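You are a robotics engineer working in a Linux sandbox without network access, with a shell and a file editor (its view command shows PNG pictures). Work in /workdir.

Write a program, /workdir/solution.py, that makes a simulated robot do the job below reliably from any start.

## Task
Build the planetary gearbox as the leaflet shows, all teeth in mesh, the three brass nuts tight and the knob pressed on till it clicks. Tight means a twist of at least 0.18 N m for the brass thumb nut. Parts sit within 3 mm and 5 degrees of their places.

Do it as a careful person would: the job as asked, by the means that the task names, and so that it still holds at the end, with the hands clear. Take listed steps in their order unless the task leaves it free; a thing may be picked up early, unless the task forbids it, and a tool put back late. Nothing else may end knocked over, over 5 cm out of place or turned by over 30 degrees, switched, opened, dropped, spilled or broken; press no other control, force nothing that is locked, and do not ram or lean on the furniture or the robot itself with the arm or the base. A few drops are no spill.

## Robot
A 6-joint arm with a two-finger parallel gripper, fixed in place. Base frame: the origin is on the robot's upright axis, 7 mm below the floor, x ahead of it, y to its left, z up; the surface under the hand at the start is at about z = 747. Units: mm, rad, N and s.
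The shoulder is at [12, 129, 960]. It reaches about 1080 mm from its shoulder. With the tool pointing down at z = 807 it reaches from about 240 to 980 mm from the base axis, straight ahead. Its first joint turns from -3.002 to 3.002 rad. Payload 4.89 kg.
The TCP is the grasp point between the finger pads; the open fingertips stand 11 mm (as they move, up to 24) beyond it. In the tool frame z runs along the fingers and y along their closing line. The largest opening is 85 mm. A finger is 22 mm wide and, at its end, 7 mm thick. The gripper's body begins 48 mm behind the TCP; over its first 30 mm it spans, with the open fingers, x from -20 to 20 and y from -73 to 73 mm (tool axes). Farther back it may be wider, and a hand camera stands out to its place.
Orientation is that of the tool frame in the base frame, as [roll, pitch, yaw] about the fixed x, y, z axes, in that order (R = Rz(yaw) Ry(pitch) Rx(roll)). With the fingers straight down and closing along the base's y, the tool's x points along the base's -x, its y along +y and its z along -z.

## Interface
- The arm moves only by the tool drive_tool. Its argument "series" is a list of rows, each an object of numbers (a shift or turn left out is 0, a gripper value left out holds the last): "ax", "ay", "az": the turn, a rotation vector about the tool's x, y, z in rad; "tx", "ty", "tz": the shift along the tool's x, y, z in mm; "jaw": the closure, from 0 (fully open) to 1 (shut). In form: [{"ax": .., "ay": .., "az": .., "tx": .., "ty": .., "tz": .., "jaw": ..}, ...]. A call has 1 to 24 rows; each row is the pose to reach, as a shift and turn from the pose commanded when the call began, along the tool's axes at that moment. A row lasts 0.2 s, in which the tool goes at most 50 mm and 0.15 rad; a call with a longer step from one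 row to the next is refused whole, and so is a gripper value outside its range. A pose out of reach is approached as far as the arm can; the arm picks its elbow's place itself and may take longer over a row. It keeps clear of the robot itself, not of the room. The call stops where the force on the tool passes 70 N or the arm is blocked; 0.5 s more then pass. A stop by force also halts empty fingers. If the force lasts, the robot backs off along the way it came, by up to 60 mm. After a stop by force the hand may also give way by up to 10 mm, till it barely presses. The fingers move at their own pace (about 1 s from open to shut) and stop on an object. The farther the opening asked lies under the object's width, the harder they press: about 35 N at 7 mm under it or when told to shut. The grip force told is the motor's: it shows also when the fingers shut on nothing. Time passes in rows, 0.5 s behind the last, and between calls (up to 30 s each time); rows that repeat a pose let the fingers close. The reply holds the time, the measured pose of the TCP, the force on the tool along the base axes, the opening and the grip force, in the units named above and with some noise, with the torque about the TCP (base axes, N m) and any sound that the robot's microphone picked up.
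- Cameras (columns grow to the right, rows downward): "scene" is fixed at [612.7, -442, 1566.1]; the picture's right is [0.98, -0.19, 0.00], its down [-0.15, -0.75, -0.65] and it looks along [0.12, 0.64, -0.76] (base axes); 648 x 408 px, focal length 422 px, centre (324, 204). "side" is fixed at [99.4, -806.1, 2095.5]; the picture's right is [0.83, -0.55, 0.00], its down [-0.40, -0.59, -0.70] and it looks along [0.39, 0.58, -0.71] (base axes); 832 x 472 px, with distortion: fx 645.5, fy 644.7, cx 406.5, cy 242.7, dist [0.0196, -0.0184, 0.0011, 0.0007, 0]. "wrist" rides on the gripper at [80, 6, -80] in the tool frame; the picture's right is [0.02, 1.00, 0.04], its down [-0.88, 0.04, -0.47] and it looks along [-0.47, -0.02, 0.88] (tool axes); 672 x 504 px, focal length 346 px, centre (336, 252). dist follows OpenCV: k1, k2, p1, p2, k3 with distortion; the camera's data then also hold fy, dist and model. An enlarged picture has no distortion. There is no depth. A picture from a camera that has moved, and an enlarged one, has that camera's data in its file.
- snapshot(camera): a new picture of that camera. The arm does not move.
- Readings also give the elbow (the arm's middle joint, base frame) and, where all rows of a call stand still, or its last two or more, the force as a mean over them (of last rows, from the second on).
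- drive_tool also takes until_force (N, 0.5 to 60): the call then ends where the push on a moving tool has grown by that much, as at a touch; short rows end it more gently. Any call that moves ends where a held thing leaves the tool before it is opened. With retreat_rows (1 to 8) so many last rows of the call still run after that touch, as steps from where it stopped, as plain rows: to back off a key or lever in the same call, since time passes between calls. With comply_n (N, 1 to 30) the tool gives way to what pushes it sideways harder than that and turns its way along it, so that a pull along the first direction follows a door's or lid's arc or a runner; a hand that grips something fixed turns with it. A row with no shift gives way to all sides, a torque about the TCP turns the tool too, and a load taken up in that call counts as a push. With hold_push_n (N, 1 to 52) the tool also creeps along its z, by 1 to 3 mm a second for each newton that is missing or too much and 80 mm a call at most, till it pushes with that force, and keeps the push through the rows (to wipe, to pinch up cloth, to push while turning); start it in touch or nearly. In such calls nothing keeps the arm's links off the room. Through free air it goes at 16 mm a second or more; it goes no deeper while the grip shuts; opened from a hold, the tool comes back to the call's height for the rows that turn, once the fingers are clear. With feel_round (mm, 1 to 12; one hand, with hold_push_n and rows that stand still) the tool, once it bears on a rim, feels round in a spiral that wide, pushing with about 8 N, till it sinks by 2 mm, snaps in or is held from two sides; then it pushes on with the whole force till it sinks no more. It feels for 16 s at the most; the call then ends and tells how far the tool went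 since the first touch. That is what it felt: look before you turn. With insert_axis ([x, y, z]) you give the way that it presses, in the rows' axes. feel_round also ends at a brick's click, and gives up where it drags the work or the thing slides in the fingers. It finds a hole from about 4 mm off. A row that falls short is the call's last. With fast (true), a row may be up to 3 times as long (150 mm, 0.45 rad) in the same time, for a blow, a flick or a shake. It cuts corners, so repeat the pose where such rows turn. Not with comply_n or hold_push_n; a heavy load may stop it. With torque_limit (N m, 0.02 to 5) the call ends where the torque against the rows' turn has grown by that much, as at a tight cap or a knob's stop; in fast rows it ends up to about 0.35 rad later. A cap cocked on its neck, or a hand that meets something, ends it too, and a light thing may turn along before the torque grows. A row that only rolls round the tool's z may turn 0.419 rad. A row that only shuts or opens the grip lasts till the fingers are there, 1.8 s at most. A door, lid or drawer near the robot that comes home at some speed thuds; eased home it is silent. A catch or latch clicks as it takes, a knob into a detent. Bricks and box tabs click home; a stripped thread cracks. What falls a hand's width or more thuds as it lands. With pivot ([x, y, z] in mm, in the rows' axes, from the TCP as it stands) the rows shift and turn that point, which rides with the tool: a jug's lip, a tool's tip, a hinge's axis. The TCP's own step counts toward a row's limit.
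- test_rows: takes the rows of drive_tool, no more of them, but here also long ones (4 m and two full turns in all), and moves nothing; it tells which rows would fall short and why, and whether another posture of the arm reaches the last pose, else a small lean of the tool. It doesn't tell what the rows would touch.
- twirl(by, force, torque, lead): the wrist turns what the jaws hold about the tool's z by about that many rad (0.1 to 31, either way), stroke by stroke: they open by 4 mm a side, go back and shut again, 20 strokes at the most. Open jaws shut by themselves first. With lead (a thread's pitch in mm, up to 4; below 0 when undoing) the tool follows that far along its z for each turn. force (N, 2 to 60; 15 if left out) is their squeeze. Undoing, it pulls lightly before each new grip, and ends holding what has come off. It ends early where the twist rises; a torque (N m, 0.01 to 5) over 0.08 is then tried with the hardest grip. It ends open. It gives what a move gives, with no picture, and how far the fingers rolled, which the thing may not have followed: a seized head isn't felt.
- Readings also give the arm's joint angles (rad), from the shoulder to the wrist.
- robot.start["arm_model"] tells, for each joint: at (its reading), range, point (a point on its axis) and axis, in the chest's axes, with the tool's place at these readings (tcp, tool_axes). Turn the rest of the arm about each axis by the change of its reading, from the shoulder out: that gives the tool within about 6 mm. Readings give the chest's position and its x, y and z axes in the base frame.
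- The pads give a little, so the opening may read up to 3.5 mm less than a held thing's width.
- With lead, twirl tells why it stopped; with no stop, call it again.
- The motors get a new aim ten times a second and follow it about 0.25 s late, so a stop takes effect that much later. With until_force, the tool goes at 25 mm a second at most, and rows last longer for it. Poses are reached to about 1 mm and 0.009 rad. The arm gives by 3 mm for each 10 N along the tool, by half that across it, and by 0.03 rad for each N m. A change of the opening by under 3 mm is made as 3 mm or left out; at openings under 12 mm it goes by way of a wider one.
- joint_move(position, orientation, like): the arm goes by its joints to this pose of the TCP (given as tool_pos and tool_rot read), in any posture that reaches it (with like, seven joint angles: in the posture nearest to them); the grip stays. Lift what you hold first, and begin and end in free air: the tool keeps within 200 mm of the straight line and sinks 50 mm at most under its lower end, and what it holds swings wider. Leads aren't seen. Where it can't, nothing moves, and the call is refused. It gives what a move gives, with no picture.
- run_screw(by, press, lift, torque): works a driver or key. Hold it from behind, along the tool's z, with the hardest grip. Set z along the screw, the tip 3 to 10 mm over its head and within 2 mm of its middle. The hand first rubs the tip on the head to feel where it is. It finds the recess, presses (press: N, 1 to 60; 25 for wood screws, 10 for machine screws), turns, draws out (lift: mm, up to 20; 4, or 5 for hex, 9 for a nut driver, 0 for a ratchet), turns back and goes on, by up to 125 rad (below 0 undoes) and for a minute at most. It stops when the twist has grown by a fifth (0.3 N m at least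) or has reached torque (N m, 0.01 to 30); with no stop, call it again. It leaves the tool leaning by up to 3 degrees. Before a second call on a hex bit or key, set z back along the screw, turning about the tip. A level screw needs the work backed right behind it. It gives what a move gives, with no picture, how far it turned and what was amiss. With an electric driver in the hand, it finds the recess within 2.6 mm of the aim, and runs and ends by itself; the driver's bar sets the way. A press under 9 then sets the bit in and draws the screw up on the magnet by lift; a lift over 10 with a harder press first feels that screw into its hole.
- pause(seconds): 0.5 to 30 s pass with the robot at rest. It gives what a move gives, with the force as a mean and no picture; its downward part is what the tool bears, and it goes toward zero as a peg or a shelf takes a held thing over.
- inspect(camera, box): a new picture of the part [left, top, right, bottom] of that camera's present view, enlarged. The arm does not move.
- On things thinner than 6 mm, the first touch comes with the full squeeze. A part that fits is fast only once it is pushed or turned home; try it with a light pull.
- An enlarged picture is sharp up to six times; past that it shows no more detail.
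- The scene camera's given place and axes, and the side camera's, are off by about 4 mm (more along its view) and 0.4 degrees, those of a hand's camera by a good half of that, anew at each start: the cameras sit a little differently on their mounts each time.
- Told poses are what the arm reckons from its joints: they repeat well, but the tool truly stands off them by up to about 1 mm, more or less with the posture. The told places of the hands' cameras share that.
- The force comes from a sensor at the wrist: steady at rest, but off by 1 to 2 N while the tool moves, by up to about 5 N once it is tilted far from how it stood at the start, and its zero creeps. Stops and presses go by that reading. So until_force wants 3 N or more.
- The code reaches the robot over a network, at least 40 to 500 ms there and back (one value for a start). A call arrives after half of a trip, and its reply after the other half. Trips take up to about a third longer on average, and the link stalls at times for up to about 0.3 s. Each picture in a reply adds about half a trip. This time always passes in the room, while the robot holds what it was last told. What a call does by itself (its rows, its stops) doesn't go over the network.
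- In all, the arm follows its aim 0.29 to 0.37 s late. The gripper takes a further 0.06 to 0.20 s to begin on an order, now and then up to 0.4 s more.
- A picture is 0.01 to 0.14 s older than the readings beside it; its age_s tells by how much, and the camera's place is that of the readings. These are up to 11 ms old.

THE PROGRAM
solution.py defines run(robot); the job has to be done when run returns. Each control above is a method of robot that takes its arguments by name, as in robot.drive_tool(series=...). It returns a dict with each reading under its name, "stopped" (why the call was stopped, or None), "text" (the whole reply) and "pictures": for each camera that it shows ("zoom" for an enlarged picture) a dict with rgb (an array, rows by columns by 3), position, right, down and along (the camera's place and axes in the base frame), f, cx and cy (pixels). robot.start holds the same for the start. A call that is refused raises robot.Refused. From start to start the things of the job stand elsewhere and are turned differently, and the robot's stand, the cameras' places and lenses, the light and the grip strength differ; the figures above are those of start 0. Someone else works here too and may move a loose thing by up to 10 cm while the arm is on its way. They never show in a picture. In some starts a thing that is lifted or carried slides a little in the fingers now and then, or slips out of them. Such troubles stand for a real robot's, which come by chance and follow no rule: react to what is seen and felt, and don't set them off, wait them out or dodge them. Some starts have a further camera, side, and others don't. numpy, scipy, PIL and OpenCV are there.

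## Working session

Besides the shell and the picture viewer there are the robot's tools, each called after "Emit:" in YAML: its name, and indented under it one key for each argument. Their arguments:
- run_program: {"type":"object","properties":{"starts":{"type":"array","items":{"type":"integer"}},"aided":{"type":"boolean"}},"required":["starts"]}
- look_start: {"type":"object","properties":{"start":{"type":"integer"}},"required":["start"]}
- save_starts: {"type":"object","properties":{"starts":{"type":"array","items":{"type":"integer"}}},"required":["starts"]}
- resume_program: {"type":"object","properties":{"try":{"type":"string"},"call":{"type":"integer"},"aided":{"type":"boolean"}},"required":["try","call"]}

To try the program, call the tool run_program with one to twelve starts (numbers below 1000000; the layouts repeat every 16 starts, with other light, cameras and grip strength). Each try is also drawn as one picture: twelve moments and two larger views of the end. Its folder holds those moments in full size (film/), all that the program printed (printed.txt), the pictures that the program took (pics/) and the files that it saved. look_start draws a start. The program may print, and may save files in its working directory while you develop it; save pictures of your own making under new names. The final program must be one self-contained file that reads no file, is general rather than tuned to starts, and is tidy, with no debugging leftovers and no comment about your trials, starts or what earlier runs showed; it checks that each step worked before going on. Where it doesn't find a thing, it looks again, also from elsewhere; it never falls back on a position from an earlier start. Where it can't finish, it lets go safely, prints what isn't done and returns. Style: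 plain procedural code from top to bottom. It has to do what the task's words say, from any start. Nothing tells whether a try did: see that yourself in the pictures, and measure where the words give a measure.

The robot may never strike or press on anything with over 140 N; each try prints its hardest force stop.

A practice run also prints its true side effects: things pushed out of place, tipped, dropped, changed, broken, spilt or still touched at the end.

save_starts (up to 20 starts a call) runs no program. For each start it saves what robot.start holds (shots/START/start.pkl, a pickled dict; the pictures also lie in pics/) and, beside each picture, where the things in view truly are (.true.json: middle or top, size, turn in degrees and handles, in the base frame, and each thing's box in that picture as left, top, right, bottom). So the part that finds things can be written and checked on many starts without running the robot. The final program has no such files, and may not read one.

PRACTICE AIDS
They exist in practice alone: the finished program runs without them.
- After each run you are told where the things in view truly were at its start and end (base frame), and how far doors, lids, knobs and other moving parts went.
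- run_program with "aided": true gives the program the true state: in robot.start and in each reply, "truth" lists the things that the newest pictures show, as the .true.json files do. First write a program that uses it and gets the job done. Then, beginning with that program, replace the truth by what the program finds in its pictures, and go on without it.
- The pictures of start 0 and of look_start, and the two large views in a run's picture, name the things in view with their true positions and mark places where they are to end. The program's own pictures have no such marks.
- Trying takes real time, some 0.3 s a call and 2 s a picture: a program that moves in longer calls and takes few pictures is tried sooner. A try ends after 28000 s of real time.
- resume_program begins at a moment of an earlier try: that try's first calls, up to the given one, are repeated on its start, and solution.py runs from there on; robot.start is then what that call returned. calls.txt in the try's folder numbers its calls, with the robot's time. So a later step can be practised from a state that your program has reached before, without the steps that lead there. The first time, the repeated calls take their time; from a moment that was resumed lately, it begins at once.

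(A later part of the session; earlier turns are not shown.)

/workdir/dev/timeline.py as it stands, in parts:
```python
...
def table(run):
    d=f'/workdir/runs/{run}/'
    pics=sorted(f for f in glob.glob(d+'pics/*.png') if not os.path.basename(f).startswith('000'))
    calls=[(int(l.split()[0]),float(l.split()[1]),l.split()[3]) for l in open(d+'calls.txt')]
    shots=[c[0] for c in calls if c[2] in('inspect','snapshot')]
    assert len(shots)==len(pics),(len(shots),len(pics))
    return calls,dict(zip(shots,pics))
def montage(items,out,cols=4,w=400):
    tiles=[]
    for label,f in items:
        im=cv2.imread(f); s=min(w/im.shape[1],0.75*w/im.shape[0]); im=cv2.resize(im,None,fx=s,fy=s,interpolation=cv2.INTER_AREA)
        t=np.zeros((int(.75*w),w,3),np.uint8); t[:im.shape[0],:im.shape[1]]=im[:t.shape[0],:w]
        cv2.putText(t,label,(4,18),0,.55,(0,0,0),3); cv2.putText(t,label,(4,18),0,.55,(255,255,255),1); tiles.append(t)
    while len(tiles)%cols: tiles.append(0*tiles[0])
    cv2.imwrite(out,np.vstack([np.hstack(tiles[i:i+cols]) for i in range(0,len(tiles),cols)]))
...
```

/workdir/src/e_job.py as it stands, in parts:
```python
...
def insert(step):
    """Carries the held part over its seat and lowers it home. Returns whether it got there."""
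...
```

View /workdir/tmp/m.png

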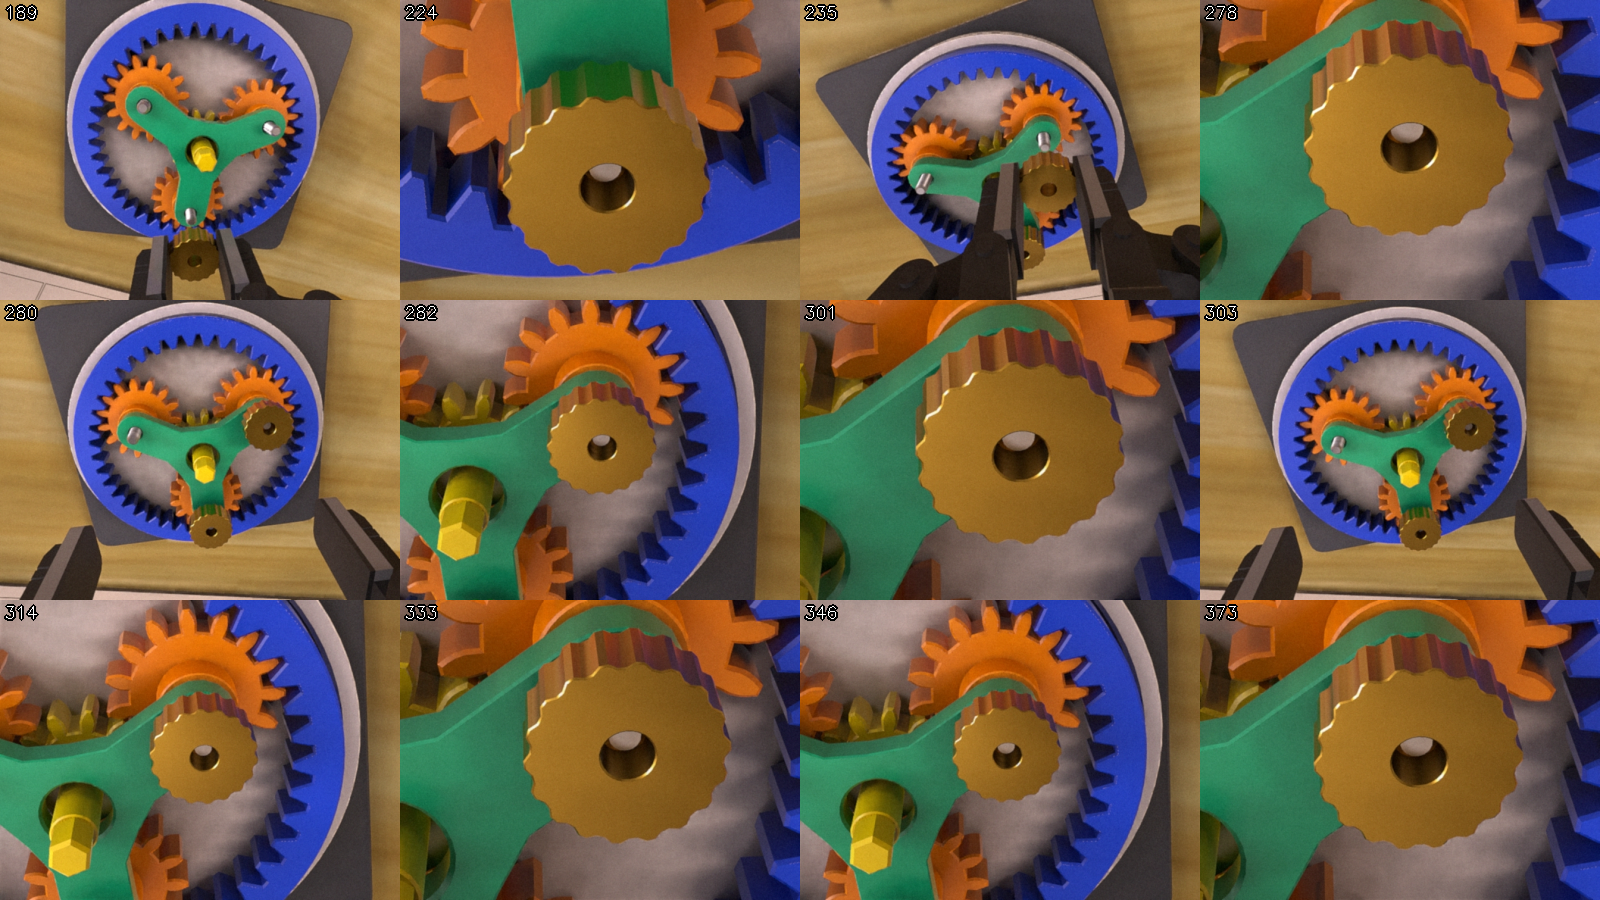

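```bash
cd /workdir && cat dev/replay.py; cat dev/log.py; cat src/b_vision.py
```

```text
# replays the survey of a run from its saved pictures: python3 dev/replay.py RUN
import sys,os,glob,json,pickle,cv2,numpy as np
from scipy.spatial.transform import Rotation as R
run=sys.argv[1]; s=int(run.split('start')[1]); d=f'/workdir/runs/{run}/pics/'
srcd=sys.argv[2] if len(sys.argv)>2 else '/workdir/src'
G={}; exec(compile(''.join(open(f).read() for f in sorted(glob.glob(srcd+'/?_*.py'))+['/workdir/dev/wrap.py']),'src','exec'),G)
names=sorted(os.path.basename(f)[:-4] for f in glob.glob(d+'*.png') if 'wrist' in f or 'zoom' in f)
def raw(n):
    p=json.load(open(d+n+'.json')); p['rgb']=cv2.imread(d+n+'.png')[...,::-1].copy(); return p
st=pickle.load(open(f'/workdir/shots/{s%16}/start.pkl','rb'))
sh=np.array(st['arm_model']['point'][0])+st['chest position']
mount=np.linalg.inv(G['hand'](sh*[1,1,0]+520*G['heading'](.05)+[0,0,1092],.05))@G['view_of'](raw(names[1]))['told']
class Rob:
    Refused=KeyError
    def __init__(s):
        s.i=0; s.op=85; s.start=dict(st,**s.pic('wrist',0))
    def rep(s): return dict(tool_pos=s.tool[:3,3].round(2).tolist(),tool_rot=R.from_matrix(s.tool[:3,:3]).as_euler('xyz').round(4).tolist(),opening=s.op,contact_force=[0,0,0],moment=[0,0,0],grip_force=0,text='',stopped=None,time=names[s.i])
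    def pic(s,k,inc=1):
        s.i+=inc; assert k in names[s.i],('diverged',names[s.i]); p=raw(names[s.i]); s.tool=G['view_of'](p)['told']@np.linalg.inv(mount); G['_ST']['call']=int(names[s.i][:3])-1
        return dict(s.rep() if not inc else {},pictures={k:p})
    def snapshot(s,**k): return s.pic('wrist')
    def inspect(s,**k): return s.pic('zoom')
    def drive_tool(s,series,**k):
        r=series[-1]; s.tool=s.tool@G['shift'](r['tx'],r['ty'],r['tz'])@G['turn'](r['ax'],r['ay'],r['az'])
        if 'jaw' in series[0]: s.op=85*(1-series[0]['jaw'])
        return s.rep()
os.makedirs(f'/workdir/runs/r_{run}',exist_ok=True); os.chdir(f'/workdir/runs/r_{run}')
G['_run']=G['get_bearings']
try: G['run'](Rob())
except AssertionError as e: print(e)
import sys; sys.path.insert(0,'/workdir/dev')
from data import *; from draw import *; from mont import mont
import types
G=src('a_shapes','b_vision','c_motion','d_find','e_job'); globals().update({k:v for k,v in G.items() if not k.startswith('__')})
np.set_printoptions(suppress=True,precision=2,linewidth=200)
def ps(p): return f"{p[:3, 3].round(2).tolist()} yaw {np.degrees(yaw_of(p)):.1f} tilt {np.degrees(tilt_of(p)):.1f}"
class Log:
    def __init__(s,run):
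        s.run=run; s.L=pickle.load(open(f'/workdir/runs/{run}/log.pkl','rb')); s.V={e[1]['n']:e[1] for e in s.L if e[0]=='view'}
    def view(s,n):
        v=s.V[n]
        return tones(dict(v,rgb=cv2.imdecode(v['png'],1)))
    def state(s,call):
        fs=[(int(f.split('now_')[1].split('_')[0]),f) for f in glob.glob(f'/workdir/runs/{s.run}/now_*')]
        now.update(pickle.load(open(max([x for x in fs if x[0]<=call] or [min(fs)])[1],'rb')))
    def show(s,*idx,cols=3,scale=.7):
        ims=[]
        for i in idx:
            e=s.L[i]; now['scale']=e[9]
            oth=e[6].get('others',e[5][1] if len(e[5])>1 else ())
            ims+=[draw(G,s.view(n),[(e[1],e[7])],oth) for n in e[3]]
        mont(ims,'/workdir/tmp/m.png',cols,scale)
    def pics(s,*ns,cols=3,scale=.7): mont([s.view(n)['rgb'] for n in ns],'/workdir/tmp/m.png',cols,scale)


# ---------------------------------------------------------------- pictures

# Hue in degrees, and how far it may be off.
HUES = {'ring': (228, 25), 'sun': (47, 15), 'planet': (24, 14), 'carrier': (145, 25), 'nut': (41, 22),
        'bush': (1, 15), 'knob': (279, 25)}


def view_of(picture):
    """A picture with its camera's pose as told."""
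    told = np.eye(4)
    told[:3] = np.c_[picture['right'], picture['down'], picture['along'], picture['position']]
    return dict(rgb=picture['rgb'], told=told, pose=told, f=picture['f'], centre=np.array([picture['cx'], picture['cy']]))


def project(view, points):
    local = (np.asarray(points, float) - view['pose'][:3, 3]) @ view['pose'][:3, :3]
    return view['centre'] + view['f'] * local[..., :2] / np.maximum(local[..., 2:], 1)


def on_plane(view, pixels, z):
    """Where the rays through these pixels meet the level z."""
    pixels = (np.asarray(pixels, float) - view['centre']) / view['f']
    rays = np.concatenate([pixels, np.ones_like(pixels[..., :1])], -1) @ view['pose'][:3, :3].T
    return view['pose'][:3, 3] + rays * (z - view['pose'][2, 3]) / np.minimum(rays[..., 2:], -0.05)


def in_frame(view, pixels, margin=3):
    return ((pixels > margin) & (pixels < np.array(view['rgb'].shape[1::-1]) - margin)).all(-1)


def sample(image, pixels):
    pixels = (pixels - 0.5).astype(np.float32)
    return cv2.remap(image, pixels[..., 0], pixels[..., 1], cv2.INTER_LINEAR, borderMode=cv2.BORDER_REPLICATE)


def coloured(kind, rgb):
    """Which pixels have the colour of this kind of part."""
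    hue, depth, light = cv2.split(cv2.cvtColor(rgb.astype(np.float32), cv2.COLOR_RGB2HSV))
    if kind == 'base':
        return (depth < 0.25) & (light > 90)
    return (np.abs(wrap(hue - HUES[kind][0], 360)) < HUES[kind][1]) & (depth > 0.28) & (light > 30)


def covered(view, parts):
    """Which pixels lie within the outline of one of these parts."""
    mask = np.zeros(view['rgb'].shape[:2], np.uint8)
    for part in parts:
        cv2.fillConvexPoly(mask, cv2.convexHull(np.round(project(view, points_of([part]))).astype(np.int32)), 1)
    return mask > 0


def stray_pixels(kind, view):
    """1 where a loose part of this kind may show, 0 where that colour is a built part's, else -1."""
    rgb = cv2.GaussianBlur(view['rgb'].astype(np.float32), (0, 0), 1.2) + 1
    tint, stray = unit(rgb), np.ones(rgb.shape[:2], np.float32)
    for other in ('sun', 'planet', 'nut'):
        own = covered(view, [part for part in now['built'].values() if part[0] == other]) & coloured(other, rgb)
        if own.any() and other != kind:
            hue = cv2.cvtColor(rgb, cv2.COLOR_RGB2HSV)[..., 0]
            own &= np.abs(hue - np.median(hue[own])) < 9
        stray[own] = 0
    unlike_ground = np.linalg.norm(tint - np.median(tint, axis=(0, 1)), axis=2) > 0.1
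    return np.where(coloured(kind, rgb) & unlike_ground, stray, np.float32(-1))


def from_hand(picture):
    """A picture of the hand camera. Its pose is steadier than the readings, so it also tells the tool's."""
    view = view_of(picture)
    now['mounts'].append(inverse(now['reading']) @ view['told'])
    now['mount'] = np.mean(now['mounts'], axis=0)
    now['tool'] = view['told'] @ inverse(now['mount'])
    return dict(view, pose=view['told'] @ now['camera_error'], tool=now['tool'], opening=now['opening'],
                tones=cv2.GaussianBlur(16 * np.sqrt(view['rgb'].astype(np.float32) + 8), (0, 0), 0.9))


def whole_view():
    return from_hand(now['robot'].snapshot(camera='wrist')['pictures']['wrist'])


def look(point, half):
    """An enlarged picture that shows half mm to each side of the point."""
    whole = dict(now['camera'], pose=now['tool'] @ now['mount'] @ now['camera_error'])
    size = np.array(whole['rgb'].shape[1::-1])
    zoom = size[1] * apply(inverse(whole['pose']), point)[2] / (2 * half * whole['f'])
    corner = size / 2 / np.clip(zoom, 1.02, 6)
    middle = np.clip(project(whole, point), corner, size - corner)
    box = [int(round(v)) for v in np.r_[middle - corner, middle + corner]]
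    return from_hand(now['robot'].inspect(camera='wrist', box=box)['pictures']['zoom'])


def look_at(kind, pose, margin=4.0):
    size = max(SHAPES[kind]['radius'], 0.55 * SHAPES[kind]['height']) if kind != 'base' else 80
    return look(middle_of(kind, pose), size * now['scale'] + margin)


# ---------------------------------------------------------------- fitting shapes to pictures

# How far, in mm, each round of a fit looks for an edge, from a good guess and from a rough one.
WIDTHS = (1.5, 1, 0.6, 0.4, 0.3)
WIDER = (3, 2.5, 2) + WIDTHS
# How far, in mm, chamfers and shading may put an edge off.
EDGE_ERROR = 0.18
COLOUR_WEIGHT = 0.0008
# How far a fit may shift a part along x, y, z and turn it about them.
LYING = (5, 5, 0.3, 0.003, 0.003, 0.2)
LEVEL = (10, 10, 20, 0.01, 0.01, 0.2)
LOOSE = (5, 5, 5, 0.2, 0.2, 0.2)
SEATED = (0.7, 0.7, 2, 0.01, 0.01, 0.2)


def fingertip(opening):
    """How far the fingertips stand beyond the TCP."""
    return float(np.interp(opening, [0, 12, 24.5, 36.4, 50.4, 65, 85], [23.8, 24.1, 23.9, 22.8, 20.7, 17.5, 10.7]))


def behind_part(kind, pose, points, eye):
    """Which points this part hides from the eye."""
    points, eye = (apply(inverse(pose), p) / now['scale'] for p in (points, eye))
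    steps = np.r_[np.arange(0.6, 12, 0.5), np.arange(12, 110, 1.5)]
    return inside(SHAPES[kind], points[:, None] + unit(eye - points)[:, None] * steps[:, None]).any(1)


def behind_hand(view, points):
    """Which points the gripper hides from its own camera."""
    points, eye = (apply(inverse(view['tool']), p) for p in (points, view['pose'][:3, 3]))
    ray = points - eye
    way = eye + unit(ray)[:, None] * np.minimum(np.arange(40, 175, 1.5), np.linalg.norm(ray, axis=1)[:, None])[..., None]
    x, y = np.abs(way[..., 0]), np.abs(way[..., 1]) - view['opening'] / 2
    z = way[..., 2] - fingertip(view['opening'])
    pads = (x < 11.7) & (y > -0.3) & (y < 15) & (z < 0.7)
    links = (x < 21) & (y > -3 + 0.6 * (z + 33)) & (y < 18 - 2 * (z + 33)) & (z < -33)
    return (pads | links | (x < 38) & (way[..., 2] < -55)).any(1)


def visible_edges(kind, pose, view, others=(), most=2000):
    """Points and directions of the part's edges that show in this view, in the part's own frame."""
    edges, eye = SHAPES[kind]['edges'], view['pose'][:3, 3]
    sight = apply(inverse(pose), eye) / now['scale'] - edges[:, :3]
    side, side_before = (sight[:, :2] * edges[:, 6:8]).sum(1), (sight[:, :2] * edges[:, 8:10]).sum(1)
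    up, upright = np.abs(sight[:, 2]), edges[:, 10] == 4
    level = np.where(sight[:, 2] > 0, edges[:, 10], 3 - edges[:, 10])
    contour = level == np.select([side < -up, side < 0, side < up], [0, 1, 2], 3)
    edges = edges[np.where(upright, side * side_before < 0, contour | (level == 1) & (side > 0.2 * up))]
    edges = edges[::1 + len(edges) // most]
    points = apply(pose, edges[:, :3] * now['scale'])
    shown = in_frame(view, project(view, points)) & ~behind_hand(view, points)
    for other, other_pose in [(kind, pose), *others]:
        shown[shown] = ~behind_part(other, other_pose, points[shown], eye)
    return edges[shown, :3], edges[shown, 3:6]


def nearest_edges(view, pixels, normals, width):
    """Offset along each normal to the best picture edge within width pixels, and its weight."""
    steps = np.arange(-width - 1, width + 1.01, 0.5)
    line = pixels[:, None] + normals[:, None] * steps[:, None]
    beside = (normals[:, ::-1] * [-1.5, 1.5])[:, None]
    tones = sum(sample(view['tones'], line + k * beside) for k in (-1, 0, 1)) / 3
    slope, steps = np.linalg.norm(tones[:, 2:] - tones[:, :-2], axis=2), steps[2:-2]
    peak = (slope[:, 1:-1] >= slope[:, 2:]) & (slope[:, 1:-1] > slope[:, :-2])
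    best = (slope[:, 1:-1] * peak * np.exp(-0.5 * (steps / (0.6 * width)) ** 2)).argmax(1)
    rows = np.arange(len(best))
    before, at, after = slope[rows, best], slope[rows, best + 1], slope[rows, best + 2]
    offset = steps[best] + np.clip(0.25 * (before - after) / np.minimum(before - 2 * at + after, -1e-6), -0.5, 0.5)
    return offset, peak[rows, best] * np.clip((at - 1.2) / 4, 0, 1)


def adjust(kind, views, model, spread, widths, others=()):
    """Least squares on edges. model(x, view) gives the view, the part's pose and the scale for
    unknowns x, which are expected within spread of 0. Returns x and the share of edges matched."""
    spread = np.array(spread, float)
    x, matched = np.zeros(len(spread)), 0.0
    for width in widths:
        found = []
        for view in views:
            seen, pose, scale = model(x, view)
            points, along = visible_edges(kind, pose, seen, others)
            if len(points) < 15:
                continue
            pixels = project(seen, apply(pose, points * scale))
            normals = unit(project(seen, apply(pose, (points + 0.1 * along) * scale)) - pixels)[:, ::-1] * [1, -1]
            per_mm = seen['f'] / apply(inverse(seen['pose']), pose[:3, 3])[2]
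            span = max(2, round(width * per_mm))
            offset, weight = nearest_edges(view, pixels, normals, span)
            sizes = np.tile([max(0.6, span / 4), max(0.5, EDGE_ERROR * per_mm)], (len(points), 1))
            found.append((view, points, pixels + normals * offset[:, None], normals, np.c_[weight, sizes]))
        if not found:
            return x, 0.0

        def errors(x):
            parts = []
            for view, points, targets, normals, _ in found:
                seen, pose, scale = model(x, view)
                parts.append(((project(seen, apply(pose, points * scale)) - targets) * normals).sum(1))
            return np.concatenate(parts)

        weight, soft, noise = np.concatenate([f[4] for f in found]).T
        error = errors(x)
        slopes = np.array([(errors(x + step) - error) / 1e-4 for step in 1e-4 * np.eye(len(x))]).T
        for _ in range(6):
            trust = weight / (1 + (error / soft) ** 2) / (3.7 * noise) ** 2
            x = x - np.linalg.solve(slopes.T * trust @ slopes + np.diag(spread ** -2),
                                    slopes.T @ (trust * error) + x / spread ** 2)
            error = errors(x)
        matched = float(np.mean((np.abs(error) < np.maximum(noise, 1.1)) * np.minimum(2 * weight, 1)))
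    return x, matched


def fit(kind, pose, views, spread, widths=WIDTHS, others=(), frame=None):
    """Refines a pose. spread is how far it may shift along and turn about the axes of frame."""
    frame = shift(*middle_of(kind, pose)) if frame is None else frame
    local = inverse(frame) @ pose

    def model(x, view):
        return view, frame @ shift(*x[:3]) @ turn(*x[3:]) @ local, now['scale']

    x, matched = adjust(kind, views, model, spread, widths, others)
    return model(x, None)[1], matched


def best_of(fits):
    return max(fits, key=lambda f: f[1])


def features(kind, view, places, step):
    """At a grid of places: cosine and sine of twice the angle of the picture's edges, and the part's colour."""
    pixels = project(view, places)
    blur = 0.4 * step * view['f'] / np.linalg.norm(view['pose'][:3, 3] - places.mean((0, 1)))
    tones = sample(cv2.GaussianBlur(view['tones'], (0, 0), blur), pixels)
    dx, dy = cv2.Sobel(tones, -1, 1, 0) / 8, cv2.Sobel(tones, -1, 0, 1) / 8
    weight = in_frame(view, pixels) / ((dx * dx + dy * dy).sum(2) + np.float32(max(12, 30 * step)))
    layers = [m.sum(2) * weight for m in (dy * dy - dx * dx, -2 * dx * dy)] + [sample(stray_pixels(kind, view), pixels)]
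    return cv2.GaussianBlur(np.dstack(layers), (0, 0), 0.8)


def search(kind, poses, views, reach, others=(), step=0.35, depth=0.0):
    """Slides each of the poses level by up to reach; returns them shifted, the best matching first.
    With a depth they also slide that far up and down, and colour counts besides edges."""
    form, middle = SHAPES[kind], middle_of(kind, poses[0])
    step = max(step, form['radius'] / 90, 0.8 * np.linalg.norm(views[0]['pose'][:3, 3] - middle) / views[0]['f'])
    slide, size = int((reach + depth / 2) / step) + 1, int(1.2 * (form['radius'] + form['height']) / step)
    x, y = np.meshgrid(*[np.arange(-slide - size, slide + size + 1) * step] * 2)
    places = np.dstack([x, y, 0 * x])
    maps = [features(kind, view, middle + places, step) for view in views]
    moves = np.concatenate([places[np.hypot(x, y) < reach + step] + [0, 0, z] for z in np.arange(-depth, depth + step, 2 * step)])

    def level(view, points):
        return (on_plane(view, project(view, points), middle[2]) - middle)[:, :2] / step

    def cells(spots, half):
        return tuple(np.clip(np.round(spots).astype(int) + half, 0, 2 * half).T[::-1])

    slides, results = [cells(level(view, middle + moves), slide) for view in views], []
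    for pose in poses:
        score = np.zeros(len(moves))
        for view, seen, slid in zip(views, maps, slides):
            points, along = visible_edges(kind, pose, view, others, 250 if depth else 500)
            spots, ahead = (level(view, apply(pose, p * now['scale'])) for p in (points, points + 0.1 * along))
            angles = 2 * np.arctan2(*(ahead - spots).T[::-1])
            stencil = np.zeros((2 * size + 1, 2 * size + 1, 3), np.float32)
            np.add.at(stencil, cells(spots, size), np.c_[np.cos(angles), np.sin(angles), np.ones(len(angles))])
            stencil /= np.maximum(stencil[..., 2:], 1) * (np.count_nonzero(stencil[..., 2]) + 40)
            stencil[..., 2] = 0
            if depth:
                stencil[..., 2][cells(level(view, apply(pose, form['bulk'] * now['scale'])), size)] = COLOUR_WEIGHT
            score += cv2.matchTemplate(seen, stencil, cv2.TM_CCORR)[slid]
        results.append((score.max(), shift(*moves[score.argmax()]) @ pose))
    return [pose for _, pose in sorted(results, key=lambda r: -r[0])]


def turns_of(kind, pose, step=0.8):
    """The pose turned about the part's axis through one period, in steps of step mm at its rim."""
    form = SHAPES[kind]
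    count = int(np.ceil(form['period'] * min(form['radius'], 60) / step))
    return [pose @ turn(z=a) for a in wrap(np.arange(count) * form['period'] / count, form['period'])]


def locate(kind, pose, views, reach, spread, others=(), step=0.8):
    """Finds a part of unknown turn near the pose."""
    guesses = search(kind, turns_of(kind, pose, step), views, reach, others)
    if reach > 5:
        guesses = search(kind, turns_of(kind, guesses[0], step), views, 4, others)
    return best_of(fit(kind, guess, views, spread, others=others) for guess in guesses[:3 if kind == 'sun' else 1])


def locate_tumbled(kind, point, views, others):
    """Finds a part that lies near the point in any attitude. Returns the likeliest fits."""
    form, poses, apart_by = SHAPES[kind], [], np.radians(12)
    step = max(form['radius'], form['height'] / 2) / 14
    for tilt in np.arange(0, 3.2 if kind in COMPACT else 1.1, apart_by):
        for yaw in np.linspace(0, 2 * np.pi, int(2 * np.pi * abs(np.sin(tilt)) / apart_by) + 1, endpoint=False):
            pose = turn(z=yaw) @ turn(y=tilt)
            poses += turns_of(kind, shift(*point - middle_of(kind, pose)) @ pose, 1.7 * step)
    fits = []
    for guess in search(kind, poses, views, 12 + 3 * step, step=step, depth=12 + 3 * step):
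        if len(fits) < 6 and points_of([(kind, guess)])[:, 2].min() > now['bench'] - 3 - 2 * step:
            guess = fit(kind, guess, views, LOOSE, step * np.array([3, 2.5, 2, 1.5, 1, 1]), others)[0]
            fits.append(locate(kind, guess, views, 1, LOOSE, others))
    return fits
```

```bash
cd /workdir && grep -h -B1 "check_work" runs/02[578]_start*/trace.txt | grep "fit\[" | grep -E " (nut) " | sed -E 's/.*d (\[.*\]) m=(.*)/\2 \1/' | sort -n | head -20; for k in ring sun planet carrier bush knob; do echo $k $(grep -h -B4 "> #.* check_work" runs/02[578]_start*/trace.txt | grep "fit\[" | grep -E " $k best_of" | sed -E 's/.*m=(.*)/\1/' | sort -n | head -8); done; grep -h -B3 "check_work" runs/028_start3010/trace.txt | cut -c1-160 | tail -30
```

```text
0.84 [-0.09, 0.07, 0.23]
0.86 [-0.01, -0.1, -0.07]
0.87 [0.14, 0.02, -0.02]
0.88 [0.01, -0.09, 0.14]
0.89 [-0.02, 0.11, -0.28]
0.89 [-0.13, -0.17, 0.45]
0.89 [-0.32, 0.1, 0.1]
0.90 [-0.06, -0.05, 0.1]
0.90 [-1.0, 0.7, -0.61]
0.90 [0.0, -0.05, 0.19]
0.91 [-0.04, -0.01, 0.14]
0.91 [-0.08, 0.1, 0.09]
0.91 [-0.16, -0.06, -0.1]
0.91 [-0.19, 0.1, 0.12]
0.91 [-0.3, 0.13, 0.26]
0.91 [0.04, -0.09, 0.21]
0.91 [0.06, 0.16, 0.05]
0.91 [0.1, -0.01, -0.03]
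0.92 [-0.02, -0.03, 0.27]
0.92 [-0.03, -0.01, -0.23]
ring 0.86 0.86 0.87 0.87 0.88 0.88 0.88 0.88
sun 0.43 0.43 0.44 0.45 0.45 0.46 0.46 0.47
planet 0.84 0.85 0.86 0.86 0.86 0.87 0.87 0.87
carrier 0.74 0.75 0.78 0.78 0.78 0.79 0.79 0.79
bush 0.91 0.91 0.92 0.93 0.93 0.93 0.93 0.93
knob 0.83 0.84 0.84 0.85 0.86 0.86 0.86 0.87
--
> #281 t812.6 nip ((6,), 0.27)
> #281 t812.6 tighten True
#282 t813.9 drive go<withdraw<let_go [747.2, 137.8, 844.4] y2.866 F[0.0, -0.5, -0.3] M[0.08, 0.01, -0.01] op33.6 g0.0  
#283 t816.0 drive travel<hover<check_work [748.0, 137.2, 856.2] y-2.953 F[0.2, -0.1, 0.6] M[0.01, 0.04, -0.01] op84.8 g0.1  mean force: [0.29, -0.22, 0.51]
  fit[244] nut best_of [284] [747.53, 137.6, 792.22] yaw -41.68 tilt [-0.0, -0.01] d [-0.14, -0.15, 0.2] m=0.94
> #284 t816.0 check_work (True, '[0.25, -0.01, 0.2] yaw -169.61 tilt [-0.01, 0.01]')
--
> #335 t1062.0 nip ((6,), 0.27999999999999997)
> #335 t1062.0 tighten True
#336 t1063.2 drive go<withdraw<let_go [756.2, 72.3, 844.8] y-2.901 F[0.5, -0.6, 0.2] M[0.1, 0.07, 0.0] op32.5 g0.0  
#337 t1065.0 drive travel<hover<check_work [756.5, 71.9, 855.9] y-3.045 F[0.4, -0.2, 0.0] M[0.03, 0.07, 0.01] op85.1 g0.0  mean force: [0.31, -0.45, 0.07]
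  fit[257] nut best_of [338] [756.37, 71.55, 792.08] yaw -10.77 tilt [0.04, -0.08] d [-0.06, -0.03, 0.05] m=0.94
> #338 t1065.0 check_work (True, '[0.5, -0.24, 0.05] yaw 101.30 tilt [0.06, 0.07]')
--
> #356 t1092.8 insert ((('bush', 0),), True)
#357 t1094.3 drive set_fingers<let_go<mount [774.3, 107.5, 817.9] y-2.997 F[-0.2, -0.3, 0.4] M[0.04, -0.02, 0.0] op29.1 g0.2  mean force: [-0.03, -0.43, 0.25]
#358 t1095.5 drive go<withdraw<let_go [774.0, 107.5, 845.0] y-2.997 F[0.5, -0.5, -0.1] M[0.07, 0.09, -0.02] op29.1 g0.1  
#359 t1097.1 drive travel<hover<check_work [771.1, 108.0, 856.4] y-2.997 F[0.2, -0.5, 0.4] M[0.08, 0.04, 0.0] op84.8 g0.0  mean force: [0.16, -0.63, 0.58]
  fit[270] bush best_of [360] [770.94, 107.31, 787.31] yaw 8.21 tilt [-0.0, 0.01] d [-0.18, 0.02, 0.04] m=0.95
  fit[272] sun best_of [361] [771.4, 107.37, 762.57] yaw 51.07 tilt [-0.11, -0.14] d [-0.28, 0.24, -0.46] m=0.74
  fit[273] sun best_of [361] [771.47, 107.35, 762.32] yaw 85.39 tilt [-0.09, -0.18] d [-0.2, 0.22, -0.71] m=0.51
> #361 t1097.1 check_work (True, '[-0.18, 0.04, 0.04] yaw 0.29 tilt [-0.0, 0.01]')
--
> #403 t1170.5 press (45, array([2.08, 0.01, 0.84]), True)
#404 t1172.2 drive go<press_knob<mount [771.3, 107.3, 864.1] y-2.995 F[0.1, -0.7, 0.5] M[0.11, 0.02, 0.0] op0.0 g48.5  
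#405 t1173.6 drive set_fingers<let_go<mount [771.4, 107.2, 864.2] y-2.995 F[0.1, -0.6, 0.1] M[0.08, 0.02, -0.01] op5.9 g0.3  mean force: [0.19, -0.43, 0.29]
#406 t1176.5 drive travel<hover<check_work [771.1, 107.7, 856.0] y-2.995 F[-0.1, -0.6, 0.2] M[0.1, 0.0, 0.01] op85.1 g0.2  
  fit[295] knob best_of [407] [770.82, 107.16, 801.73] yaw -69.12 tilt [-0.08, 0.02] d [-0.3, -0.13, 0.71] m=0.90
> #407 t1176.5 check_work (True, '[-0.29, 0.15, 0.71] yaw -120.19 tilt [-0.03, 0.07]')
```

```bash
cd /workdir && for a in "4003 52 75" "4003 125 150" "4003 305 335" "4005 180 325" "4010 178 205" "4011 75 105" "4011 240 300"; do set -- $a; echo "== $1"; python3 dev/timeline.py 029_start$1 $2 $3; done
```

```text
== 4003
.[53i 576,374,864].......[61s 572,378,990][62i 572,378,990].[64i 559,139,930].[66i 609,336,935].[68i 575,375,863]....[73i 574,375,870].[75i 538,187,924]
== 4003
.[126i 619,477,934].[128i 615,482,870]....[133i 616,482,878]...[137s 604,304,990][138i 604,304,990].[140i 559,139,930][141i 559,139,930][142i 559,139,930].[144i 607,356,935].[146i 610,350,870]....
== 4003
.....[310i 591,158,930].[312i 681,-209,936].[314i 682,-205,864]..[317i 559,139,930].[319i 681,-210,936].[321s 681,-210,991][322i 681,-210,991].[324i 738,-263,935].[326i 740,-258,864]....[331i 741,-257,869].[333i 526,174,923][334i 526,174,923].
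== 4005
....[184 twirl]..[187 twirl]...........................[215 twirl].[217 twirl]..[220i 644,130,937].[222i 622,-174,942].[224i 621,-179,872]....[229i 620,-180,878].[231i 589,159,938][232i 589,159,938].....[238 twirl]...[242 twirl]..........................[269 twirl]........[278 twirl]..[281i 588,167,938].[283i 379,438,941].[285i 381,434,872].......[293s 378,436,997][294i 378,436,997].[296i 603,133,937].[298i 377,438,943].[300i 378,438,873]....[305i 376,437,877].[307i 578,107,937][308i 578,107,937]................[325 twirl]
== 4010
..[180i 697,102,930].[182i 774,350,934].[184i 778,346,866]..[187i 696,101,931].[189i 775,351,935].[191s 775,350,990][192i 775,350,990].[194i 718,391,934].[196i 750,365,865]....[201i 751,365,871].[203i 739,98,933][204i 739,98,933].
== 4011
[75i 549,-94,882]...[79i 675,190,958][80i 675,190,958].[82i 617,309,958][83i 617,309,958].[85i 609,231,957][86i 609,231,957][87i 609,232,957].[89s 583,102,982][90i 583,103,982].[92i 610,232,922][93i 610,232,922].[95i 559,87,928].[97i 560,85,894]....[102i 560,85,882].[104i 612,227,936][105i 612,227,937]
== 4011
.........[249i 568,224,922].[251i 425,-67,927].[253i 428,-67,858]....[258i 428,-67,863]...[262s 499,22,982][263i 499,22,982].[265i 492,-75,957].[267i 489,58,958].[269i 449,-10,957].[271i 610,232,922].[273i 452,-12,927].[275i 422,25,834]....[280i 425,28,827]......[287i 610,231,922].[289i 471,3,926].[291i 473,4,858]....[296i 473,4,862].[298i 631,234,923][299i 631,234,923].
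```

```bash
cd /workdir && python3 - <<'E'
import sys; sys.path.insert(0,'/workdir/dev')
from timeline import *
items=[]
for s,ns in ((4003,(53,61,133,137,314,321)),(4005,(285,293)),(4010,(184,191)),(4011,(75,89,258,262,269,291))):
    c,p=table(f'029_start{s}')
    items+=[(f'{s} #{n}',p[n]) for n in ns]
montage(items,'/workdir/tmp/m.png',4,360)
E
python3 dev/timeline.py 029_start4001 40 230;  python3 dev/timeline.py 029_start4000 40 230
```

```text
.[41s 766,38,1169][42i 766,38,1169].[44i 797,152,931][45i 797,152,931].[47i 762,282,932][48i 762,282,932].[50i 740,206,932][51i 740,206,932].[53i 680,466,942].[55i 637,515,872]....[60i 637,514,878].[62i 707,224,932][63i 707,224,932].........[73i 739,206,938].[75i 875,49,942].[77i 875,52,910]....[82i 876,52,898].[84i 742,201,952][85i 742,201,952]............[98i 740,207,938][99i 740,206,938][100i 740,206,938].[102i 572,359,941].[104i 570,362,880]....[109i 570,362,886].[111i 811,193,948][112i 812,193,948].....[118i 732,245,937][119i 732,245,937][120i 732,245,937].[122i 569,-39,942].[124i 572,-30,880]....[129i 572,-30,886].[131i 724,148,948][132i 724,148,948].........[142i 706,179,937][143i 706,179,937][144i 706,179,937].[146i 804,475,908].[148i 833,493,838]....[153i 833,494,843]......[160i 739,206,937][161i 739,206,937][162i 739,206,937].[164i 649,372,942].[166i 649,372,879]....[171i 648,372,886].[173i 784,243,949][174i 784,243,949]......[181i 780,196,937].[183i 880,-113,938].[185i 974,-169,864]....[190i 973,-168,872].[192i 772,242,935][193i 772,242,935]............[206i 740,206,937].[208i 787,12,941].[210i 788,10,872]....[215i 786,10,878].[217i 730,256,941][218i 730,256,941].........[228 twirl]..
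.[41i 761,103,936][42i 761,103,936].[44i 728,247,936][45i 728,247,936].[47i 701,165,937][48i 701,165,937].[50i 643,329,946].[52i 612,381,874]....[57i 612,381,882].[59i 682,221,935][60i 682,221,935]......[67i 701,166,941].[69i 784,-97,947].[71i 787,-91,908]....[76i 786,-90,898].[78i 700,166,953][79i 700,166,953].........[89i 700,166,941][90i 700,166,941][91i 700,166,941].[93i 796,423,928].[95i 809,434,864]....[100i 809,433,870]......[107i 702,165,941][108i 702,165,941][109i 702,165,941].[111i 644,299,947].[113i 644,300,881]....[118i 644,301,888].[120i 765,226,942][121i 765,226,942]........[130i 710,133,942][131i 710,133,942][132i 710,133,942].[134i 710,462,947].[136i 705,469,882]....[141i 707,469,889].[143i 754,149,942][144i 754,149,942]..........[155i 729,190,942][156i 729,190,942][157i 729,190,942].[159i 542,483,948].[161i 547,478,882]....[166i 547,479,889].[168i 662,206,942][169i 662,206,942].......[177i 664,174,941].[179i 819,37,946].[181i 850,27,868]....[186i 850,28,876].[188i 743,148,932][189i 743,148,932].....[195i 701,166,941].[197i 581,80,947].[199i 582,76,876]....[204i 581,75,882].[206i 710,128,936][207i 710,128,936]..................[226 twirl]..[229 twirl].
```

View /workdir/tmp/m.png

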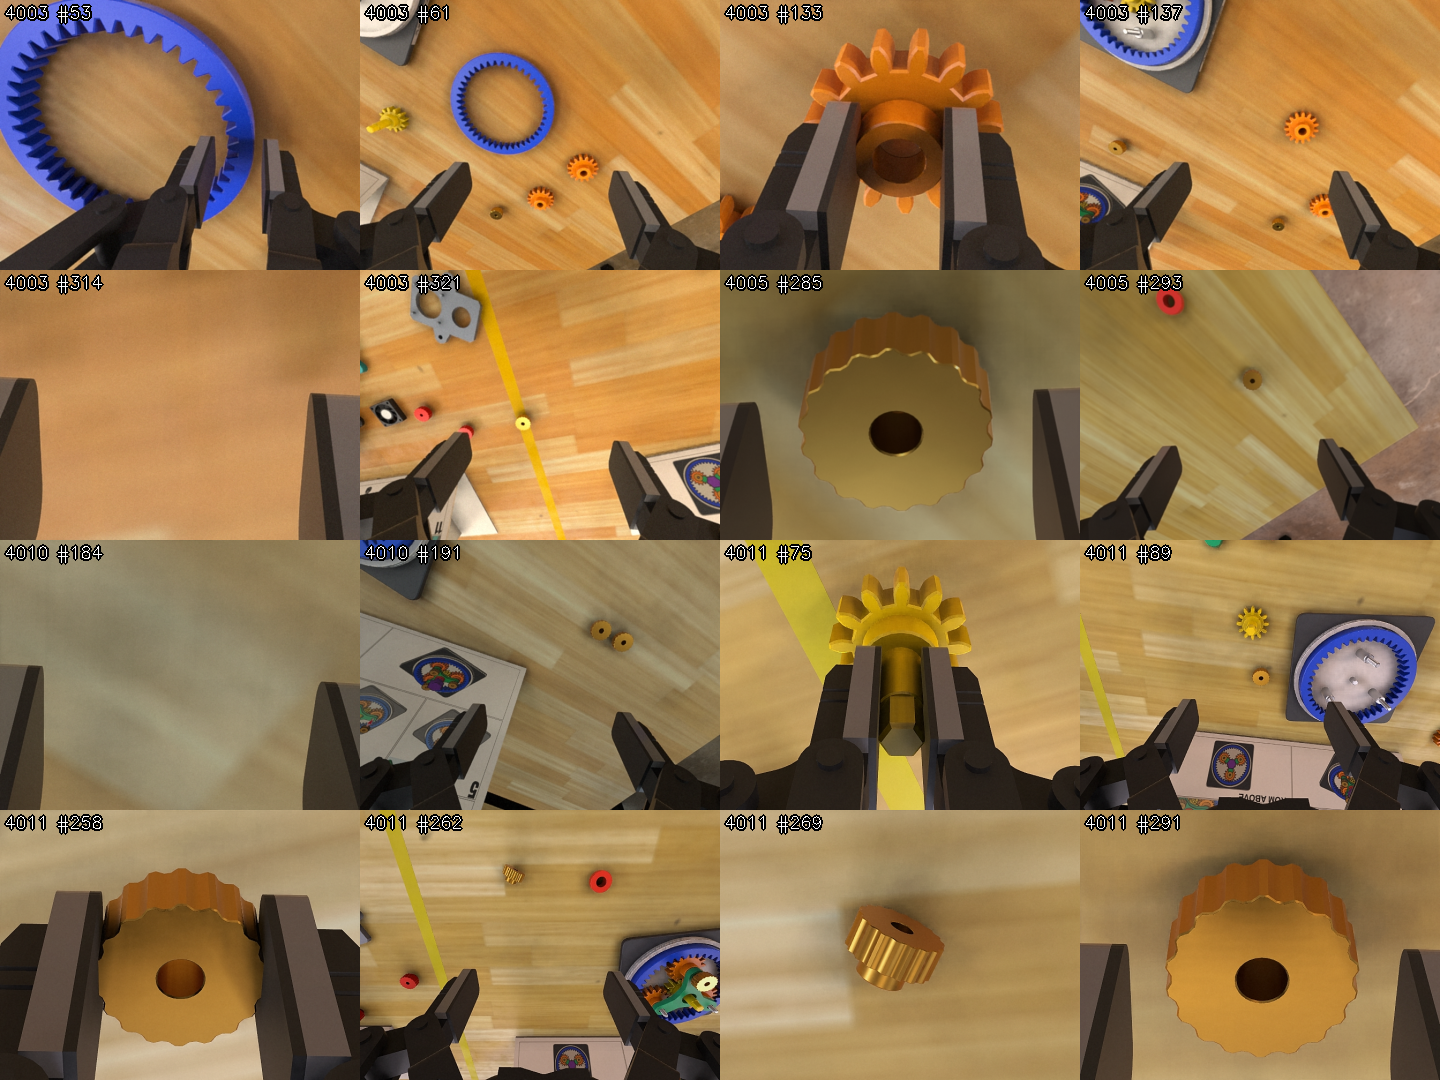

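```bash
cd /workdir && diff -rq src old/v7; cat dev/ed.py; cat dev/wrap.py | head -90; cat mk.sh
```

```text
def sub(p,*pairs):
    p='/workdir/src/'+p; s=open(p).read()
    for a,b in zip(pairs[::2],pairs[1::2]):
        assert s.count(a)==1,(s.count(a),a); s=s.replace(a,b)
    open(p,'w').write(s)
def func(p,name,text):
    import re
    p='/workdir/src/'+p; s=open(p).read(); a=s.index('\ndef '+name+'(')+1
    m=re.search(r'\n\n\n',s[a:]); b=a+m.start()+1 if m else len(s)
    open(p,'w').write(s[:a]+text.lstrip('\n')+s[b:] if text else s[:a]+s[b+2:])


# ======== development wrapper ========
import pickle as _pk, time as _tm, sys as _sys
_LOG = []; _T0 = _tm.time()
_ST = dict(call=0, n=0)
class _Rob:
    def __init__(s, r): s.r = r; s.start = r.start; s.Refused = r.Refused
    def __getattr__(s, name):
        f = getattr(s.r, name)
        def g(**kw):
            r = f(**kw); _ST['call'] += 1; _ST['t'] = r.get('time', _ST.get('t'))
            if 'tool_pos' in r:
                ex = [l for l in r['text'].split('\n') if l.split(':')[0] not in ('time', 'tool_pos', 'tool_rot', 'contact_force', 'moment', 'opening', 'grip_force', 'joint angles', 'elbow', 'chest position', 'chest axes', "joints allow a turn about the tool's z of")]
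                fr = _sys._getframe(1); nm = []
                while fr and len(nm) < 4: nm.append(fr.f_code.co_name); fr = fr.f_back
                line = f"#{_ST['call']} t{r['time']} {name[:5]} {'<'.join(nm[1:])} {r['tool_pos']} y{r['tool_rot'][2]} F{r['contact_force']} M{r['moment']} op{r['opening']} g{r['grip_force']} { {k: v for k, v in kw.items() if k != 'series'} or ''} {' | '.join(ex)}"
                _F.write(line + '\n'); _F.flush()
            if 'truth' in r and r['truth']: _ST['truth'] = r['truth']
            return r
        return g
def _dbg(*a):
    _F.write(' '.join(str(x) for x in a) + '\n'); _F.flush()
def _ps(p): return f"{p[:3, 3].round(2).tolist()} yaw {np.degrees(yaw_of(p)):.2f} tilt {np.degrees(p[:2, 2]).round(2).tolist()}" + (' FLIP' if p[2, 2] < 0.5 else '')
_from_hand = from_hand
def from_hand(*a, **k):
    v = _from_hand(*a, **k); v['n'] = _ST['call']
    _LOG.append(('view', dict({k: x for k, x in v.items() if k not in ('rgb', 'tones')}, png=cv2.imencode('.png', v['rgb'])[1])))
    return v
def _who(n=3):
    fr = _sys._getframe(2); nm = []
    while fr and len(nm) < n:
        if fr.f_code.co_name[0] not in '<_' and fr.f_code.co_name != 'locate': nm.append(fr.f_code.co_name)
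        fr = fr.f_back
    return nm
_fit = fit
def fit(kind, pose, views, spread, *a, **k):
    p, m = _fit(kind, pose, views, spread, *a, **k)
    _dbg(f"  fit[{len(_LOG)}]", kind, _who()[0], [v['n'] for v in views], _ps(p), 'd', (p - pose)[:3, 3].round(2).tolist(), f'm={m:.2f}')
    _LOG.append(('fit', kind, pose, [v['n'] for v in views], spread, a, k, p, m, now['scale'], _who()[0]))
    return p, m
def _traced(name, show):
    f = globals()[name]
    def _g(*a, **k):
        r = f(*a, **k); _dbg(f"> #{_ST['call']} t{_ST.get('t')} {name}", show(a, r)); return r
    globals()[name] = _g
def _hs(): return now['held'] and f"{now['held'][0]} {_ps(DOWN @ now['held'][1])} op {now['opening']}"
_traced('calibrate', lambda a, r: (r, round(now['scale'], 4), round(now['bench'], 2), now['camera_error'][:3, 3], rotvec(now['camera_error'])))
_traced('find_missing', lambda a, r: (a, missing()))
_traced('recognise', lambda a, r: (a[0], a[1].round(), r is not None and _ps(r)))
_traced('examine', lambda a, r: (a[0], a[1].round(), r is not None and _ps(r)))
_traced('spot_on_work', lambda a, r: (a[0], r))
_traced('on_seat', lambda a, r: r)
_traced('fetch', lambda a, r: r)
_traced('check_base', lambda a, r: (r, _ps(now['base'])))
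_traced('find', lambda a, r: r and (r[0], _ps(r[1])))
_traced('measure_base', lambda a, r: bool(r) and _ps(now['base']))
_traced('best_grip', lambda a, r: (a[1], r and (f'swivel {swivel(r[0]):.2f} lean {np.degrees(tilt_of(r[0] @ DOWN)):.0f} spare {spare_reach(r[0]):.0f}')))
_traced('pick', lambda a, r: _hs())
_traced('check_hold', lambda a, r: (r, _hs()))
_traced('put_down', lambda a, r: now['tool'][:3, 3])
_traced('recover', lambda a, r: (r, _snap('recover')))
_traced('press', lambda a, r: (a[1], (now['tool'] - a[0])[:3, 3].round(2), now['clicked']))
_traced('wiggle', lambda a, r: (a[1], (now['tool'] - a[0])[:3, 3].round(2)))
_traced('insert', lambda a, r: (a, r))
_traced('nip', lambda a, r: (a[1:], r))
_traced('tighten', lambda a, r: r)
_traced('check_work', lambda a, r: (r, r and _ps(inverse(seat(a[0])) @ now['built'][a[0]][1])))
_traced('mount', lambda a, r: (a, r, _snap(a[0][0] + str(a[0][1]))))
_traced('get_bearings', lambda a, r: (r, _snap('start')))
_print = print
def print(*a):
    _print(*a); _dbg('PRINT', *a)
def _snap(tag):
    _pk.dump({k: v for k, v in now.items() if k != 'robot'}, open(f"now_{_ST['call']}_{tag}.pkl", 'wb')); _dbg('SNAP', _ST['call'], tag)
_SAVE = False
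_run = run
def run(robot):
    global _F
    _F = open('trace.txt', 'w'); np.set_printoptions(suppress=True, precision=3, linewidth=200)
    try:
        _run(_Rob(robot))
    finally:
        _pk.dump(_LOG, open('log.pkl', 'wb')); _dbg('cpu', _tm.process_time(), 'wall', _T0, _tm.time() - _T0)
#!/bin/bash
# usage: mk.sh [extra.py]  -> dev solution.py ;  mk.sh final -> tidy solution.py
cd /workdir
if [ "$1" = final ]; then cat src/?_*.py > solution.py; else cat src/?_*.py $1 dev/wrap.py > solution.py; fi
python3 -c "import solution"; python3 -m pyflakes solution.py 2>/dev/null; wc -l solution.py
```

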